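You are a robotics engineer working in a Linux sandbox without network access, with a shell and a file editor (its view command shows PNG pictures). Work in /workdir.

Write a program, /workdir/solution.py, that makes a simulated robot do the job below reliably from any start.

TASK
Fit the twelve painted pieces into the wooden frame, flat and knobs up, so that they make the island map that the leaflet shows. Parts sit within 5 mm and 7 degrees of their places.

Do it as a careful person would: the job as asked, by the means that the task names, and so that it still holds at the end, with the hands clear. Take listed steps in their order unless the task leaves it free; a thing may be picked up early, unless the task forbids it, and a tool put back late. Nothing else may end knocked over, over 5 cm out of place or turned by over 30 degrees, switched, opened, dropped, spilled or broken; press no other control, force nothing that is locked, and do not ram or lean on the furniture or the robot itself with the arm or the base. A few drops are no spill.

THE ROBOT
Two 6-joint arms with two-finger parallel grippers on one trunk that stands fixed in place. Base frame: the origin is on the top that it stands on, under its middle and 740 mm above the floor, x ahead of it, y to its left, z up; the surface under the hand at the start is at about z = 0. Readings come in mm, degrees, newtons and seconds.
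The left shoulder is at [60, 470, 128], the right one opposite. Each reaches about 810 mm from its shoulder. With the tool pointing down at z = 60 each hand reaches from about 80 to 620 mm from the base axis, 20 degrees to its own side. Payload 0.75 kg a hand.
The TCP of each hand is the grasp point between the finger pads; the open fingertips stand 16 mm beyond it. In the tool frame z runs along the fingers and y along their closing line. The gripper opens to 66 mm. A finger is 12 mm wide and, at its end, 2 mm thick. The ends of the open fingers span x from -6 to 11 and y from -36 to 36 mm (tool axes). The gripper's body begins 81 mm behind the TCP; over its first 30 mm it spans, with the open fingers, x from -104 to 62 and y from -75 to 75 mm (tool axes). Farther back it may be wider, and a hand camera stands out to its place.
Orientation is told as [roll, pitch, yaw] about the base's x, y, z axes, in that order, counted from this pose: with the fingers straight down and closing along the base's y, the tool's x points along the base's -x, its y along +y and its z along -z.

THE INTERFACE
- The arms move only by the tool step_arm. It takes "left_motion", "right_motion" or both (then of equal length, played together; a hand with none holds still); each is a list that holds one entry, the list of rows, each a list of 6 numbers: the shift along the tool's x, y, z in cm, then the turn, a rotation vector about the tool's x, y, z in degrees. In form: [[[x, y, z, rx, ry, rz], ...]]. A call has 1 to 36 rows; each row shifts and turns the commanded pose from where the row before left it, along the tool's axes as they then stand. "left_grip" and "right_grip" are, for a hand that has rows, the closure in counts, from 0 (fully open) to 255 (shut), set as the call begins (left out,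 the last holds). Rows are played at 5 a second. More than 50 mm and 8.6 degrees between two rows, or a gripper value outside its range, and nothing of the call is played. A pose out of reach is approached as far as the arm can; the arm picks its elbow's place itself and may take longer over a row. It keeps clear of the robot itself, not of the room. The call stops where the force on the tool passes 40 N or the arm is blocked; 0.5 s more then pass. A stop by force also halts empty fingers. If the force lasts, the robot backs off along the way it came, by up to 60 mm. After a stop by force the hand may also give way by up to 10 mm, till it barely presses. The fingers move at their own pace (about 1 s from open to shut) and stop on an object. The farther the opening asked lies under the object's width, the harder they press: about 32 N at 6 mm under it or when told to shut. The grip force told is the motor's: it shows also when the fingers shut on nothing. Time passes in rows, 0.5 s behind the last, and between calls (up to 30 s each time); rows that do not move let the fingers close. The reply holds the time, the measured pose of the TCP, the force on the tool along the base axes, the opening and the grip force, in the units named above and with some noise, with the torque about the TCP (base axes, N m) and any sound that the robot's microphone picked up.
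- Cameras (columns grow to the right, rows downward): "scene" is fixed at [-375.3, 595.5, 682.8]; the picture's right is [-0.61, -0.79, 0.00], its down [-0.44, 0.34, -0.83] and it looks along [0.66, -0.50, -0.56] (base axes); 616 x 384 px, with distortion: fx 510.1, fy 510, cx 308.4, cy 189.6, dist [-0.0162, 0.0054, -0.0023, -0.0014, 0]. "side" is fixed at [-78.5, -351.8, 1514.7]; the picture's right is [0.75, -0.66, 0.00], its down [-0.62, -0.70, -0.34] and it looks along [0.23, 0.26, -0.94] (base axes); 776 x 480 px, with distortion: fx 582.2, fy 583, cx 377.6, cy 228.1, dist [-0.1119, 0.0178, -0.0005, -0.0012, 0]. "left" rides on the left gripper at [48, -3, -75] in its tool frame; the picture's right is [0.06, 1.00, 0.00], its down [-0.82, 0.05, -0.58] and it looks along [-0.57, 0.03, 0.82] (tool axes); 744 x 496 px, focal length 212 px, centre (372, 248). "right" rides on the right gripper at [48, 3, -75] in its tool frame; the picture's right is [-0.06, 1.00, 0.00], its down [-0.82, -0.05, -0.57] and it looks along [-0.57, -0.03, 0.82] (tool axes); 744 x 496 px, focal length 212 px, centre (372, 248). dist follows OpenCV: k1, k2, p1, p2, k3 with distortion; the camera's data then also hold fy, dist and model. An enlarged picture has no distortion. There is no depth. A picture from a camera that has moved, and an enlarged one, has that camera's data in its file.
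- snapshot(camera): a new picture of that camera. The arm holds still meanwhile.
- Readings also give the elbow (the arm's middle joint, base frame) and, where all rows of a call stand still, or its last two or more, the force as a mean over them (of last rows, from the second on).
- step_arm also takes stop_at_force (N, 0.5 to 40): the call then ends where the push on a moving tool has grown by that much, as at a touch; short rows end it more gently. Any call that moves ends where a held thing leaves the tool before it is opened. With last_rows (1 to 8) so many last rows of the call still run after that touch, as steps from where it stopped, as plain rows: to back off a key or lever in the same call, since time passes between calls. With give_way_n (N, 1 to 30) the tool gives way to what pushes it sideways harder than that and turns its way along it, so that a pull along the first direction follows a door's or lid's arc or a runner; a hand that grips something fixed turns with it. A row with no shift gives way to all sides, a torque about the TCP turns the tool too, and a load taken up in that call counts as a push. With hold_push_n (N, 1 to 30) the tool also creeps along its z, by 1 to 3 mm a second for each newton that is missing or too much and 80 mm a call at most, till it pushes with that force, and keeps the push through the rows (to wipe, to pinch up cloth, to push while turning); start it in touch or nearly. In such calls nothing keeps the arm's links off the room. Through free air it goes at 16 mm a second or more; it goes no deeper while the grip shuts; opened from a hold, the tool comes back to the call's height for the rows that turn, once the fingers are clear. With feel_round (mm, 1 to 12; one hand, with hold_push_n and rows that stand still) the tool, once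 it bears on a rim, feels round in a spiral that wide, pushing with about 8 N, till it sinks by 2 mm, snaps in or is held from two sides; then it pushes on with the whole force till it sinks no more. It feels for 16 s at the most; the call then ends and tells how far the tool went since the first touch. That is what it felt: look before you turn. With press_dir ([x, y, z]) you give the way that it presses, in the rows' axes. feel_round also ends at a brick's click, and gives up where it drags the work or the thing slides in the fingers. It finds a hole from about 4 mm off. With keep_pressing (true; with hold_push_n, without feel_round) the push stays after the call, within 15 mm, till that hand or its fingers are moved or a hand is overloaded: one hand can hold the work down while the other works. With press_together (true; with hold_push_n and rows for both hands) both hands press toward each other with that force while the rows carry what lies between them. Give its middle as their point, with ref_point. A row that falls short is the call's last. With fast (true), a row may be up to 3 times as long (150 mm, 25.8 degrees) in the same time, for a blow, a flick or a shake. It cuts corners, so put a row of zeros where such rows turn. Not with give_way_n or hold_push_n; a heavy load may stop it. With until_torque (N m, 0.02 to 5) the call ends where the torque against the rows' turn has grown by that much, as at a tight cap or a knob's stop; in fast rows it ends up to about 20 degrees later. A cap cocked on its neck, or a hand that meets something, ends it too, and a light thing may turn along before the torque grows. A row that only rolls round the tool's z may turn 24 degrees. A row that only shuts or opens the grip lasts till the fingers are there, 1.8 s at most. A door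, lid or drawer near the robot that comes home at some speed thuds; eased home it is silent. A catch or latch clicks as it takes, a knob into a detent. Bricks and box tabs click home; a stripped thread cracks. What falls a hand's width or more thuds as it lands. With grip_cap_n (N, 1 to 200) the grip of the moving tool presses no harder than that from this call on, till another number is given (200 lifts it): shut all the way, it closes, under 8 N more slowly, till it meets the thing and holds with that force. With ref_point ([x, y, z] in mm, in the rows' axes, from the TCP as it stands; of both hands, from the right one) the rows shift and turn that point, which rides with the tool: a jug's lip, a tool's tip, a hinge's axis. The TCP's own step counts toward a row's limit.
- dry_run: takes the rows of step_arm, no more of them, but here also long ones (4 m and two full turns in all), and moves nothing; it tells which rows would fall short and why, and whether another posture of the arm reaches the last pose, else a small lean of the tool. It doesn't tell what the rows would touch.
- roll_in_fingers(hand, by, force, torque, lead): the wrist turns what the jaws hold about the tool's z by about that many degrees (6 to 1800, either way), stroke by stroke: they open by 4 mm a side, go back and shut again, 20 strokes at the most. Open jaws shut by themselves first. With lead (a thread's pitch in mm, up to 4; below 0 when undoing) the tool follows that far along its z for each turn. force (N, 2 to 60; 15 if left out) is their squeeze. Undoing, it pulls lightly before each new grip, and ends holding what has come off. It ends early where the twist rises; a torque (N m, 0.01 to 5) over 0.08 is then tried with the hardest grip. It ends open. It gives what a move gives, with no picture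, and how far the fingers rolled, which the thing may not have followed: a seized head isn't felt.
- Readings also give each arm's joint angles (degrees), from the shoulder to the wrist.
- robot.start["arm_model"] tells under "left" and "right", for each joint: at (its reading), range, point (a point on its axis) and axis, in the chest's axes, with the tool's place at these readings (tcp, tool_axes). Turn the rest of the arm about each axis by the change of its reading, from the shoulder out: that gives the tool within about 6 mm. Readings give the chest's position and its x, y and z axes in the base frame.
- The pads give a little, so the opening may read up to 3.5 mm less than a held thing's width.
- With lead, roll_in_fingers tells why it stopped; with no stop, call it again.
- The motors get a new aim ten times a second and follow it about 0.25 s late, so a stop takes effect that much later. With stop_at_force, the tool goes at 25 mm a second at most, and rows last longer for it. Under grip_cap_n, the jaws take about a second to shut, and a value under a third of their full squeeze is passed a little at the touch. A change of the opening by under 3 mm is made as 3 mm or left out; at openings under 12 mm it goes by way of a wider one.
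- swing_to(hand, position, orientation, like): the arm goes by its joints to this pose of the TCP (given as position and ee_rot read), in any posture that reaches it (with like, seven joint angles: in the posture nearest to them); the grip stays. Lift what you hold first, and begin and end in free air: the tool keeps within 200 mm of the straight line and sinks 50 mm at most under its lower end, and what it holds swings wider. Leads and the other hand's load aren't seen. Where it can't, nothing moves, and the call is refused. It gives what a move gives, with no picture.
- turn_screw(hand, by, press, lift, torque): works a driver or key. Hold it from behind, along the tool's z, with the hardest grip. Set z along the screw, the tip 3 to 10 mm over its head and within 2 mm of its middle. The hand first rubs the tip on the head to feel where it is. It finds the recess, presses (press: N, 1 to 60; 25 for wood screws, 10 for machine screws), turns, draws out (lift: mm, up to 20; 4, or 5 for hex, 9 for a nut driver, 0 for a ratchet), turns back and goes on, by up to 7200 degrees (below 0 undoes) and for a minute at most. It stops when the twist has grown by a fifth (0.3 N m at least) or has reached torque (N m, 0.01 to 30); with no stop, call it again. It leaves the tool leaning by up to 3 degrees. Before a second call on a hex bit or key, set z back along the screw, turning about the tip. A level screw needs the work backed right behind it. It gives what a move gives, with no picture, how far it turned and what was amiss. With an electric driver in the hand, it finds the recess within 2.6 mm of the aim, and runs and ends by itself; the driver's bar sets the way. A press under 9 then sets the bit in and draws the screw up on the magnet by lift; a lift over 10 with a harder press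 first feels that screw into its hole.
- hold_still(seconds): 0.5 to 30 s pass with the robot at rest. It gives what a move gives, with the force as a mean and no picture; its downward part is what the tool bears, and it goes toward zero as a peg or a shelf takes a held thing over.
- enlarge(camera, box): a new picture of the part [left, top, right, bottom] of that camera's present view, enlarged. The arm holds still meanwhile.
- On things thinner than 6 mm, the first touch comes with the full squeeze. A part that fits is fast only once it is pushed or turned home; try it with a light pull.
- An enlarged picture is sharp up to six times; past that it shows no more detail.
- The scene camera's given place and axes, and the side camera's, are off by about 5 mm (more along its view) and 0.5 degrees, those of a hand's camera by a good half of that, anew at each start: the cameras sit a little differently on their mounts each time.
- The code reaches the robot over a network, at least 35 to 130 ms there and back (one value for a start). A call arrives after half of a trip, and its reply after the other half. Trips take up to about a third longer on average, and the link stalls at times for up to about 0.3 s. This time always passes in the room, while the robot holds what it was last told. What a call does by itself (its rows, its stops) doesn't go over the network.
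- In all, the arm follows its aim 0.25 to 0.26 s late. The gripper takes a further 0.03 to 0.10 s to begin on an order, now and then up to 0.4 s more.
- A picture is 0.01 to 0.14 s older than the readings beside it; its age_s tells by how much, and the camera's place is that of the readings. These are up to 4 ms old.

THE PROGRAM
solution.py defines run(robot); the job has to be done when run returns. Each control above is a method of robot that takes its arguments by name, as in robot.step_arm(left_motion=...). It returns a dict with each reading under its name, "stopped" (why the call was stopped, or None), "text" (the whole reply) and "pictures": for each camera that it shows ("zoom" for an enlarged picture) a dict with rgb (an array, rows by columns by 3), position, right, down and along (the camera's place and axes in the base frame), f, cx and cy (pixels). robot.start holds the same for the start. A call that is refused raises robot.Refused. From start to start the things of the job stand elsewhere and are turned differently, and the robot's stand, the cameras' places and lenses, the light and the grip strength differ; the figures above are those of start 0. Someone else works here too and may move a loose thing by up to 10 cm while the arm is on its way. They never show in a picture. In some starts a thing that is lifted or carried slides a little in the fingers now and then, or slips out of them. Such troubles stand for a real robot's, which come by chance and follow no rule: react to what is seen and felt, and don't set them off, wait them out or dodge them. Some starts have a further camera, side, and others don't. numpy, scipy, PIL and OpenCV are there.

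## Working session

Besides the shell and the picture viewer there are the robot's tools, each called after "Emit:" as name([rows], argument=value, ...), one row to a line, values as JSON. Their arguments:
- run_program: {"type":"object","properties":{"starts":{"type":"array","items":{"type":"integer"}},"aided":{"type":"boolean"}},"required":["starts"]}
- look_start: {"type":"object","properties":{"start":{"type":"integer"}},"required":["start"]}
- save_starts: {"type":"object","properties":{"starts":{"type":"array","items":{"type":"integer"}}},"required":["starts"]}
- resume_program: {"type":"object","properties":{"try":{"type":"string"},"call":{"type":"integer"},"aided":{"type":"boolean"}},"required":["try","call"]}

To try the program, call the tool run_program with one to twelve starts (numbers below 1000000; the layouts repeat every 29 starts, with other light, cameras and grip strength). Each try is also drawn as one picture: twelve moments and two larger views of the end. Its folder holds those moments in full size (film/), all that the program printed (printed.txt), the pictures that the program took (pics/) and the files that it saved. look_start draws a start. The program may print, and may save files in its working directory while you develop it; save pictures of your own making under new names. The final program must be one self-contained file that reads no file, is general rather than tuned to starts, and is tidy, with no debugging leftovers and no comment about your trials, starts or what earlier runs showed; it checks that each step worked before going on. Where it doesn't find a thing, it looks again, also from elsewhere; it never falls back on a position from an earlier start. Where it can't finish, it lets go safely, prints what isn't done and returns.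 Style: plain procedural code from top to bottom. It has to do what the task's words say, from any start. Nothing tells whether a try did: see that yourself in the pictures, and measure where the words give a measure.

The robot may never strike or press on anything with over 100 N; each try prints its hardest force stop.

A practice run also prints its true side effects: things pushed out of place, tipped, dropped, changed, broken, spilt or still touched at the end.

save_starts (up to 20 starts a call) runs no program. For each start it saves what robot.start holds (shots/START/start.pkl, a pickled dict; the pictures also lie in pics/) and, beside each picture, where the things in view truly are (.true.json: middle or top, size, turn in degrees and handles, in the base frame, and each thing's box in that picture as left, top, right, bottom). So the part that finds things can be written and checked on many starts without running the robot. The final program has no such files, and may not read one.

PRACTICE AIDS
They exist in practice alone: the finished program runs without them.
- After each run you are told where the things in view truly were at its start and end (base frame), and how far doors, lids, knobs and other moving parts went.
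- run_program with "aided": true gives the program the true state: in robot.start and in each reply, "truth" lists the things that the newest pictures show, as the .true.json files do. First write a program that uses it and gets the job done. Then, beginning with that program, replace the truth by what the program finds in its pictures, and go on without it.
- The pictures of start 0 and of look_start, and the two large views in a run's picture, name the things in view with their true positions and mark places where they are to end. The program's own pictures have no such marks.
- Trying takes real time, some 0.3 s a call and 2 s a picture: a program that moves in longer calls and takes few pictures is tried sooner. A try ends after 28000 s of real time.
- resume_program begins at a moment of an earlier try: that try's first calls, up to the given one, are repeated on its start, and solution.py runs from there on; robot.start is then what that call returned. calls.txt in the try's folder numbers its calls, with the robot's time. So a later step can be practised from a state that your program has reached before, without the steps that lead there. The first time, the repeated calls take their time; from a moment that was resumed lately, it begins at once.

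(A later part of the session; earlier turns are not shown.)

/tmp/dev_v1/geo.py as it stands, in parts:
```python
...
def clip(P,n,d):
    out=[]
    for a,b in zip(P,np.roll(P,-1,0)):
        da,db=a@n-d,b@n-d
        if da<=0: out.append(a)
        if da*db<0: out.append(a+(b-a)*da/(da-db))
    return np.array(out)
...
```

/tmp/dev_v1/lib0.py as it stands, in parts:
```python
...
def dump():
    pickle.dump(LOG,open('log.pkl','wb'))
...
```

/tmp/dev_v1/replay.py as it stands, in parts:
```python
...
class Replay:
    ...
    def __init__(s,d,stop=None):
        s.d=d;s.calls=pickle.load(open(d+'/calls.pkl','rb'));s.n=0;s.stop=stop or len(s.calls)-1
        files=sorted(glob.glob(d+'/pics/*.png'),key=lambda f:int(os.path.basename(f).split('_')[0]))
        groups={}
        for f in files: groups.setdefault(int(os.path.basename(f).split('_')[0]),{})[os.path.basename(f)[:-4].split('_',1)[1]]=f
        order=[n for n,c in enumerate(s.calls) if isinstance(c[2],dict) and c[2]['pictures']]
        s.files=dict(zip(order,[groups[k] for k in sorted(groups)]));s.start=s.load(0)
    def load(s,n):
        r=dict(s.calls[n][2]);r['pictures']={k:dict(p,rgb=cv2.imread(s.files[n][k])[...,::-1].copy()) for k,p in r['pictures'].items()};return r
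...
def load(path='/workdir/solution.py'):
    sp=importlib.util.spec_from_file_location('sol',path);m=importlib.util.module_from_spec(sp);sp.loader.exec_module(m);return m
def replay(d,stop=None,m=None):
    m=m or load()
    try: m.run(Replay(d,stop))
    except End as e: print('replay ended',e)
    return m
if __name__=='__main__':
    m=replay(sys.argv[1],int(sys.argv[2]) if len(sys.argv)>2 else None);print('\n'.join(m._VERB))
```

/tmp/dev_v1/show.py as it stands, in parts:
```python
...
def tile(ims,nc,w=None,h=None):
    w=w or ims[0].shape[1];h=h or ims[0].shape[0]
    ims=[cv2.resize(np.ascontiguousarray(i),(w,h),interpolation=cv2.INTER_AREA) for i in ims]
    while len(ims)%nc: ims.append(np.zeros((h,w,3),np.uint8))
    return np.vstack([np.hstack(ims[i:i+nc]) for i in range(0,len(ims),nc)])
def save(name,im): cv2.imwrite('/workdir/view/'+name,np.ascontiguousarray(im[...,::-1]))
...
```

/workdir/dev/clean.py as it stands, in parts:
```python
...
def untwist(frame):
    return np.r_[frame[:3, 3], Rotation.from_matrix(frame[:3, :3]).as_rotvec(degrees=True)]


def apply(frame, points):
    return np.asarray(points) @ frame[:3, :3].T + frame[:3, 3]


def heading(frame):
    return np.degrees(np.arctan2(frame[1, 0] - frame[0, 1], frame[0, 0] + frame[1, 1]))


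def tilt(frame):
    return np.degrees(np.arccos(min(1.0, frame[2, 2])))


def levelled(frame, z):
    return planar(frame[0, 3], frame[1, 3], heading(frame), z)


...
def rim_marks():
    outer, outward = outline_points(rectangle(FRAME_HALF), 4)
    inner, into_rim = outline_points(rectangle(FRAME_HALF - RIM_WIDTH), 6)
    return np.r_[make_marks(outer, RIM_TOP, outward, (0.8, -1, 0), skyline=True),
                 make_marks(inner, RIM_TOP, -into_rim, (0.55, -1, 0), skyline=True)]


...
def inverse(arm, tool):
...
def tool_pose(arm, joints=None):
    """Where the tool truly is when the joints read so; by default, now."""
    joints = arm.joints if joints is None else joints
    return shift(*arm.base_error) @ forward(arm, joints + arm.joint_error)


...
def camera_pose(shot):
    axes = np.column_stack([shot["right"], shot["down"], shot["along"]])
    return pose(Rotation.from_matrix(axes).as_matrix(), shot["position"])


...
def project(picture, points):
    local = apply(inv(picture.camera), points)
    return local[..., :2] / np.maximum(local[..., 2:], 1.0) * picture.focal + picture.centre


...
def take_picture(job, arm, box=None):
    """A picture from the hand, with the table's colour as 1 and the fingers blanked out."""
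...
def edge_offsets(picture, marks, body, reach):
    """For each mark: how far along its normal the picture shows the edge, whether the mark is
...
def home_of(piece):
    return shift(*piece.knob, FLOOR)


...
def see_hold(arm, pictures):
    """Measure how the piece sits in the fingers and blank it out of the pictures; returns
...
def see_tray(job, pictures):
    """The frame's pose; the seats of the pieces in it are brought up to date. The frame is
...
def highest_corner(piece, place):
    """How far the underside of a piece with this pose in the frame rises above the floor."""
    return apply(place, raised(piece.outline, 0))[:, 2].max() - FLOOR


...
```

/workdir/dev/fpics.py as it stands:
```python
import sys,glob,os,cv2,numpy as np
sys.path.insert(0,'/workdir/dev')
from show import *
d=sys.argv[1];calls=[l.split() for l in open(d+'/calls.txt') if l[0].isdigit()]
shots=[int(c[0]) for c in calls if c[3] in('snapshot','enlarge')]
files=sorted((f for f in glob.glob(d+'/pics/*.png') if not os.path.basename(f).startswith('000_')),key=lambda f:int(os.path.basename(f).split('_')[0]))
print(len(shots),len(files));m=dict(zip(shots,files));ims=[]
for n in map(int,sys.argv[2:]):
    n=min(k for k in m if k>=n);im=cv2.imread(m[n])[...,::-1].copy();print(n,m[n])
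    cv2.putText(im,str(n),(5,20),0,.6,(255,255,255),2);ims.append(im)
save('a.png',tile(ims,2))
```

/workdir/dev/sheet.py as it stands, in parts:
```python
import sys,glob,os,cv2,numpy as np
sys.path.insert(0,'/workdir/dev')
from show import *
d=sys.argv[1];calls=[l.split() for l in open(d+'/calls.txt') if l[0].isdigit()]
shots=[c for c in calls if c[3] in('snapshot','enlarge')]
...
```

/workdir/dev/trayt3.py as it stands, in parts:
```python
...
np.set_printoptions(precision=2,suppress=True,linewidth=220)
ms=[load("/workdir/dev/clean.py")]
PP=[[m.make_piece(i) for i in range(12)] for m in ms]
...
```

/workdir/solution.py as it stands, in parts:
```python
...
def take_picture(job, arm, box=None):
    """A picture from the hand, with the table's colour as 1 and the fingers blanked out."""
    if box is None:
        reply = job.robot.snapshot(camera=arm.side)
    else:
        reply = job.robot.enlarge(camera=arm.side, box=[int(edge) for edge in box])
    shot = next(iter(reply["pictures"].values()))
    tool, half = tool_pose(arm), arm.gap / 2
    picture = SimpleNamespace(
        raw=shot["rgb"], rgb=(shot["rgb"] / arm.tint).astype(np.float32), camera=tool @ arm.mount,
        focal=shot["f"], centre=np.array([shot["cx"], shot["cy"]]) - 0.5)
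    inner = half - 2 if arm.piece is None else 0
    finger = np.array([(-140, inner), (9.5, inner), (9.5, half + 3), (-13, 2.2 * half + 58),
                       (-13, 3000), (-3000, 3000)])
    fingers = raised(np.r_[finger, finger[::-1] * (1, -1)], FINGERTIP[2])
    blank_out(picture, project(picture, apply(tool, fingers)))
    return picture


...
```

```bash
cd /workdir && cp dev/final_v2.py solution.py; sed -n '/plan 3/,/plan 4/p' runs/038_start2022/verbose.txt | grep -v "fit_piece\|seats\|paint" | cut -c1-150 | head -120
```

```text
[333 163s] === plan 3 left (-70, 0) bend 0 [170.  20.   0.   0.   0.]
[338 165s] fit_loose 3 [453.78 207.65   0.07  98.27   0.24]
[341 166s] settle True 2 1.0 [ 0.03  0.39  0.   -0.38 -0.04  0.38] 0.04
[345 167s] sink 4 0.31 [1.0, -0.2, 2.5]
[350 169s] hold 10.9 [-0.05  0.04 -0.71  0.22  0.11 -0.18]
[355 171s] hold 10.9 [-0.03  0.01 -0.69  0.1  -0.01 -0.17]
[357 172s] settle True 1 1.5 [-0.08  0.28  0.    0.03  0.03  0.18] 0.05
[359 173s] sink 2 0.72 [-0.2, 2.2, 5.1]
[365 175s] === plan 3 right (100, 12) bend 68 None
[370 178s] fit_loose 3 [169.99  18.58   0.07  -0.35   0.05]
[376 179s] settle True 5 1.0 [ 0.71 -0.15  0.    0.31  0.1   0.19] 1.89
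[377 179s] sink 1 0.72 [-1.4, -3.5, 1.7]
[382 181s] hold 12.2 [ 0.2   0.   -0.63  0.13 -1.15 -0.4 ]
[387 185s] hold 12.2 [ 0.64  0.09  4.75  2.7  -1.83 -0.36]
[387 185s] tray [360.76  -5.26   0.56 -89.61   0.16]
[387 185s] piece in tray [ 2.6   2.47 34.05 -0.85  2.3 ]
[387 185s] entry [-1. -5.  0.  0.  0.] 1.92
[391 187s] hold 12.2 [ 0.62  0.35  5.2   3.7  -2.23 -0.3 ]
[391 187s] tray [360.91  -5.37   0.57 -89.59   0.05]
[391 187s] piece in tray [-0.42 -4.1  12.58 -0.5   0.83]
[391 188s] entry [-1. -5.  0.  0.  0.] 1.92
[393 188s] settle True 2 0.67 [ 0.14  0.38  0.   -0.12 -0.03 -0.15] -0.51
[396 189s] hold 12.2 [ 0.64  0.35  5.17  3.71 -2.3  -0.31]
[396 190s] tray [360.81  -5.82   0.46 -89.53   0.07]
[396 190s] piece in tray [-1.76 -4.6  12.77  0.1   0.71]
[396 190s] entry [-1.  -4.8  0.   0.   0. ] 1.92
[398 190s] sink 2 0.64 [0.5, 0.7, 2.7]
[401 192s] hold 12.2 [ 0.61  0.37  5.25  3.83 -2.23 -0.26]
[401 192s] tray [361.1   -5.63   0.72 -89.57   0.1 ]
[401 192s] piece in tray [-0.9  -5.44  3.51  0.07  0.13]
[401 192s] dipped 13
[407 193s] settle False 6 0.35 [-0.36  0.37  0.    0.18 -0.05 -0.09] 1.38
[411 195s] sink 4 0.23 [-4.7, -5.6, 4.4]
[417 197s] tray [361.08  -5.54   0.36 -89.62   0.17]
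[417 197s] lies_home 3 True [-0.07  1.04 -0.2   0.01  0.21] packed [0.9 0.9]
[418 200s] === plan 4 right (-90, 0) bend 0 [130.   0.   0. 150.   0.]
```

```bash
cd /workdir && python3 dev/fpics.py runs/037_start2022 395 459 470 498 516 545 | tail -3; grep -n "tray \[" runs/038_start2022/verbose.txt | awk '{print $1,$4,$5,$6,$7,$8}' | awk 'NR%5==1' | tr '\n' ';' | cut -c1-1200; grep -A9 "calibrated" runs/038_start2022/verbose.txt | cut -c1-170 | tail -14
```

```text
498 runs/037_start2022/pics/538_right.png
516 runs/037_start2022/pics/557_right.png
545 runs/037_start2022/pics/587_left.png
119:[206 [361.59 -5.17 0.33 -89.62 0.03];131:[213 in tray [ 1.91 -0.97;156:[248 in tray [-1.27 0.36 42.49;172:[263 [361.68 -5.19 0.24 -89.54 0.03];196:[305 [361.66 -6.23 0.34 -89.65 0.03];209:[317 in tray [ 1.98 -1.55;244:[391 in tray [-0.42 -4.1 12.58;260:[417 [361.08 -5.54 0.36 -89.62 0.17];296:[479 [361.84 -5.12 0.17 -89.63 0.07];321:[515 [362.23 -5.61 0.15 -89.65 0.19];333:[524 in tray [ 1.77 0.53;358:[565 in tray [ 2.77 -3.76;374:[590 [362.03 -4.78 0.14 -89.57 0.13];399:[632 [361.74 -5.15 0.16 -89.64 0.1;411:[641 in tray [-2.07 -3.58 15.21;447:[714 in tray [-0.47 1.11 46.1;463:[730 [362.17 -5.63 0.08 -89.65 0.06];487:[768 [362.06 -5.44 0.07 -89.72 0.06];500:[780 in tray [3.8 0.2 2.06;524:[822 in tray [-5.99 -0.26 16.73;540:[844 [362.58 -5.46 -0.09 -89.79 0.08];565:[876 [362.21 -5.38 0.13 -89.67 0.04];578:[892 in tray [-0.79 0.76 4.1;598:[920 [362.32 -5.09 0.21 -89.59 0.08];618:[939 [361.83 -5.15 0.17 -89.6 0.07];
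 [ 0.3   0.15  0.1   0.02  0.11  0.04]
 [-0.09  0.05 -0.22  0.21  0.08  0.02]]
[51 23s] match_frame 0.64 [360. -45.   0. -90.   0.]
--
[82 39s] calibrated right [[-0.63 -0.42 -0.44  3.36  0.16  0.11 -0.04  0.42 -1.07 -0.01  1.31  2.61 -0.06  0.08  0.02]
 [-0.43 -0.02  0.    2.75 -2.23 -0.73  0.04 -0.42 -0.15 -1.3  -1.95 -5.48 -0.28 -0.27 -0.03]] [362.01  -5.38   0.   -89.66   0.  ] [201.71 176.63 138.75] 
 [[ 0.    0.12  0.02  0.05  0.06  0.04]
 [-0.12 -0.1  -0.03 -0.04 -0.03 -0.02]
 [-0.16  0.31  0.64 -0.91 -0.01 -0.03]
 [ 0.11 -0.02 -0.26 -0.06  0.04 -0.01]
 [-0.09  0.23  0.28 -0.17  0.04  0.05]
 [-0.03 -0.29  0.09 -0.05  0.05 -0.06]
 [-0.08  0.11  0.15  0.03 -0.01 -0.  ]]
[86 43s] leaflet [632.26 -45.38   0.   -87.66   0.  ]
```

View /workdir/view/a.png

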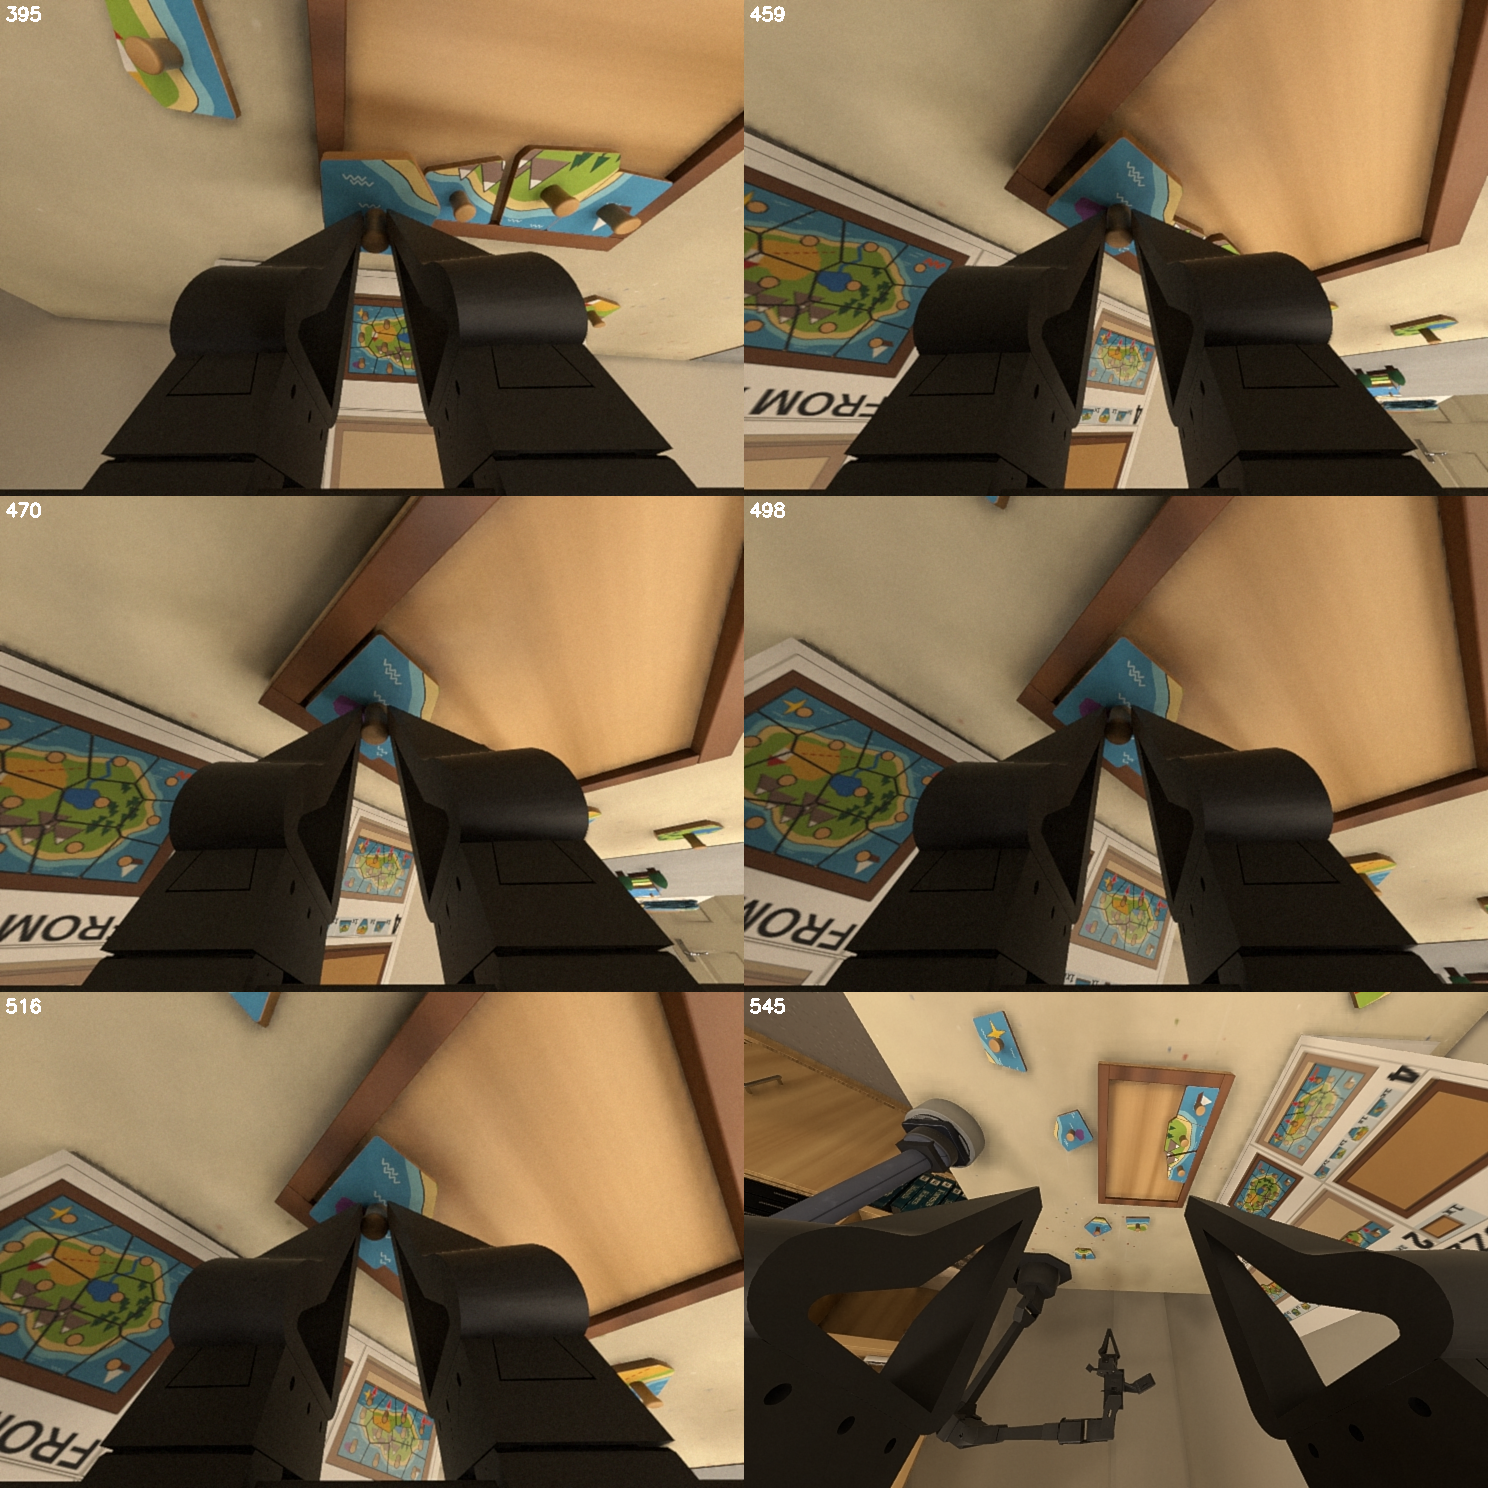

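```bash
cd /workdir && cat runs/037_start2022/pics/538_right.json | head -c 600; echo; cat > dev/pseudo.py <<'E'
import sys,json;sys.path.insert(0,'/workdir/dev')
from replay import *
from types import SimpleNamespace
np.set_printoptions(precision=2,suppress=True,linewidth=220)
m=load('runs/038_start2022/solution.py');replay('runs/038_start2022',418,m);job=m._JOB[0];job.robot=None
d='runs/037_start2022';calls=[l.split() for l in open(d+'/calls.txt') if l[0].isdigit()]
shots=[int(c[0]) for c in calls if c[3] in('snapshot','enlarge')]
files=sorted((f for f in glob.glob(d+'/pics/*.png') if not os.path.basename(f).startswith('000_')),key=lambda f:int(os.path.basename(f).split('_')[0]))
F=dict(zip(shots,files))
S={n:dict(json.load(open(f[:-4]+'.json')),rgb=cv2.imread(f)[...,::-1].copy(),side=f[:-4].split('_')[-1]) for n,f in F.items() if 200<n<530}
pickle.dump((job,S),open('/tmp/pseudo.pkl','wb'))
E
python3 dev/pseudo.py; ls -la /tmp/pseudo.pkl
```

```text
{"position": [371.7, -118.6, 135.8], "right": [-0.7079, 0.6935, -0.1342], "down": [0.5243, 0.6431, 0.5581], "along": [0.4734, 0.3248, -0.8188], "f": 212.2, "cx": 372.0, "cy": 248.0, "age_s": 0.041}
replay ended 419 dry_run
-rw-r--r-- 1 agent agent 113782638 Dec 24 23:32 /tmp/pseudo.pkl
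```

```bash
cd /workdir && cat > dev/pseudo2.py <<'E'
import sys,json;sys.path.insert(0,'/workdir/dev')
from replay import *
from show import *
from types import SimpleNamespace
np.set_printoptions(precision=2,suppress=True,linewidth=220)
m=load('/workdir/dev/clean.py');job,S=pickle.load(open('/tmp/pseudo.pkl','rb'))
P={p.index:p for p in job.pieces};seat0={i:P[i].seat for i in range(4)}
pp=lambda T:np.r_[T[:3,3],m.heading(T),m.tilt(T)]
def pictures(n,idx):
    s=S[n];arm=job.arms[s['side']=='right'];arm.piece=P.get(idx);arm.gap=12 if idx is not None else 66
    arm.joints=m.inverse(arm,m.camera_pose(s)@m.inv(arm.given_mount))
    job.robot=SimpleNamespace(snapshot=lambda camera:dict(pictures={camera:S[n]}),enlarge=lambda camera,box:dict(pictures={'zoom':S[n+1]}))
    return arm,[m.take_picture(job,arm),m.take_picture(job,arm,[0,0,1,1])]
f=m.fit;log=[]
def g(*a): r=f(*a);log.append((len(a[1]),r));return r
m.fit=g
def step(n,idx,first=False,show=False):
    arm,pics=pictures(n,idx);tool=m.tool_pose(arm)
    if idx is not None:
        if first: 
            place=m.levelled(job.frame@m.home_of(P[idx]),0);place[:3,3]=m.apply(tool,(0,0,10))-(0,0,19.5);arm.hold=m.inv(tool)@place;arm.h0=arm.hold
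        ok=m.see_hold(arm,pics)
    del log[:]
    try: t=m.see_tray(job,pics)
    except m.Trouble as e: t=log[1][1].pose;print(e)
    rel=m.inv(t)@tool@arm.hold
    print(n,'whole',log[0][1].count,round(log[0][1].share,2),'rim',log[1][1].count,round(log[1][1].share,2),pp(t),*(('hold',ok,m.untwist(arm.hold@m.inv(arm.h0)),'piece',pp(rel)-(*P[idx].knob,16,0,0),'hi',m.highest_corner(P[idx],rel).round(1)) if idx is not None else ()))
    if show:
        mk=m.rim_marks()
        for p in pics:
            im=(np.nan_to_num(p.rgb)*170).clip(0,255).astype(np.uint8).copy();off,seen,found,_=m.edge_offsets(p,mk,t,1.2)
            for q,sn,fo,o in zip(m.project(p,m.apply(t,mk[:,:3])),seen,found,off):
                if sn: cv2.circle(im,tuple(int(v) for v in q.round()),1,(0,0,255) if fo and abs(o)<.4 else (255,0,0),-1)
            ims.append(im)
ims=[]
if __name__=='__main__':
    print([n for n in S if n+1 in S and S[n]['f']<213])
    P[2].seat=P[3].seat=None
    for n in (309,315,319,323): step(n,2,n==309)
    P[2].seat=seat0[2];step(339,None)
    step(395,3,True,True)
    for n in (422,425,432): step(n,None)
    for n in (455,459,463,470,474,478,485,489,498,505,509,516,523): step(n,3,n==455,n==470)
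    save('a.png',tile(ims,2))
E
python3 dev/pseudo2.py
```

```text
[201, 206, 210, 213, 217, 231, 237, 247, 252, 256, 262, 266, 281, 289, 300, 305, 309, 315, 319, 323, 339, 347, 357, 362, 379, 390, 395, 401, 417, 422, 425, 432, 438, 450, 455, 459, 463, 470, 474, 478, 485, 489, 498, 505, 509, 516, 523]
309 whole 228 1.0 rim 228 1.0 [361.18  -5.54   0.39 -89.66   0.03] hold True [ 2.17  0.08 -2.43  0.52  0.06  0.1 ] piece [ 9.28 -3.83 13.41 -0.15  0.52] hi 13.7
315 whole 237 1.0 rim 234 1.0 [361.23  -5.07   0.25 -89.65   0.01] hold True [ 2.13  0.04 -2.49  0.42  0.31  0.11] piece [ 6.43 -0.27 16.46 -0.23  0.9 ] hi 16.9
319 whole 231 1.0 rim 231 1.0 [361.32  -5.07   0.29 -89.66   0.02] hold True [ 2.1   0.01 -2.47  0.38  0.4   0.13] piece [ 7.88 -0.19 15.82 -0.2   0.66] hi 16.1
323 whole 174 1.0 rim 174 1.0 [361.23  -5.07   0.49 -89.64   0.04] hold True [ 2.14  0.09 -2.63  0.67  0.34  0.17] piece [10.45 -1.66  1.57 -0.29  1.26] hi 2.3
339 whole 1228 0.59 rim 509 0.98 [361.4   -5.24   0.09 -89.68   0.07]
395 whole 849 0.51 rim 142 0.99 [360.79  -5.33   0.66 -89.61   0.13] hold True [-0.64  0.24 -1.26  0.24  0.82  0.36] piece [ 5.96 -0.32 44.34 -0.48  0.95] hi 44.9
422 whole 1873 0.72 rim 570 0.99 [361.84  -5.71   0.17 -89.67   0.16]
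425 whole 2037 0.71 rim 541 0.99 [361.95  -5.78   0.26 -89.62   0.06]
432 whole 1389 0.61 rim 538 0.99 [361.62  -5.43   0.17 -89.63   0.12]
455 whole 332 0.81 rim 313 0.93 [361.34  -5.53   0.43 -89.75   0.05] hold True [ 0.08 -0.17  1.79 -1.    2.72  0.55] piece [ 2.67  1.7  40.4  -0.22  2.91] hi 42.3
459 whole 155 0.72 rim 157 0.73 [361.15  -5.86   0.51 -89.74   0.02] hold True [ 0.06 -0.14  1.73 -0.88  2.91  0.52] piece [-3.35 -0.92 16.23 -0.07  0.36] hi 16.5
463 whole 141 0.68 rim 140 0.66 [361.22  -5.65   0.18 -89.72   0.  ] hold True [ 0.04 -0.13  1.75 -0.87  2.94  0.52] piece [-1.53 -1.   13.39 -0.25  0.29] hi 13.6
470 whole 100 0.81 rim 101 0.79 [362.04  -5.64   0.12 -89.84   0.02] hold True [ 0.28 -0.18  1.77 -3.03 -2.78  0.12] piece [-2.39 -1.66  5.13  0.74  5.4 ] hi 8.2
474 whole 310 0.86 rim 313 0.86 [361.77  -5.32  -0.18 -89.69   0.04] hold True [ 0.77 -0.35  1.68 -3.58 -4.93  0.34] piece [-3.31 -3.13 18.41  0.15  2.29] hi 19.8
478 whole 309 0.93 rim 306 0.92 [361.46  -5.37  -0.12 -89.67   0.03] hold True [ 0.92 -0.4   1.64 -3.65 -5.45  0.42] piece [-1.66 -0.47 14.36  0.25  0.99] hi 15.0
485 whole 269 0.85 rim 269 0.84 [361.68  -5.53   0.07 -89.68   0.01] hold True [  1.27  -0.41   1.83  -5.12 -11.12  -0.85] piece [-2.66 -0.54  5.11  1.71  5.59] hi 8.5
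489 whole 320 0.86 rim 321 0.87 [361.67  -5.34   0.05 -89.65   0.02] hold True [  1.63  -0.55   1.79  -5.31 -12.37  -0.76] piece [-2.36 -2.34 17.07  0.02  3.04] hi 18.9
498 whole 300 0.9 rim 305 0.91 [361.57  -5.4    0.14 -89.63   0.02] hold True [  1.77  -0.57   1.77  -5.25 -12.75  -0.73] piece [-2.25 -0.82 11.96  0.12  1.58] hi 12.9
505 whole 271 0.77 rim 271 0.77 [361.35  -5.27   0.26 -89.63   0.05] hold True [  1.39  -0.3    2.21  -5.27 -15.25  -2.62] piece [-3.51 -0.26  4.72  1.89  3.1 ] hi 6.7
509 whole 205 1.0 rim 205 1.0 [361.5   -5.3    0.01 -89.54   0.  ] hold True [  1.85  -0.42   2.25  -4.74 -16.77  -2.55] piece [-2.01 -1.46 18.35 -0.37  2.  ] hi 19.7
516 whole 198 0.99 rim 198 0.99 [361.23  -5.3   -0.02 -89.56   0.  ] hold True [  2.15  -0.48   2.16  -4.81 -17.61  -2.5 ] piece [-2.73 -0.71 13.27  0.2   1.59] hi 14.3
523 whole 195 1.0 rim 195 1.0 [361.82  -5.37   0.06 -89.57   0.01] hold True [  1.17  -0.12   3.03  -4.33 -19.5   -4.76] piece [-2.98 -0.74  3.86  2.44  1.86] hi 5.1
```

```bash
cd /workdir && md5sum solution.py dev/final_v2.py && wc -l solution.py && ls runs | tail -5
```

```text
04df38c769b10ef52b42501acaf007ff  solution.py
04df38c769b10ef52b42501acaf007ff  dev/final_v2.py
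1533 solution.py
037_start2021
037_start2022
037_start2023
037_start2024
038_start2022
```

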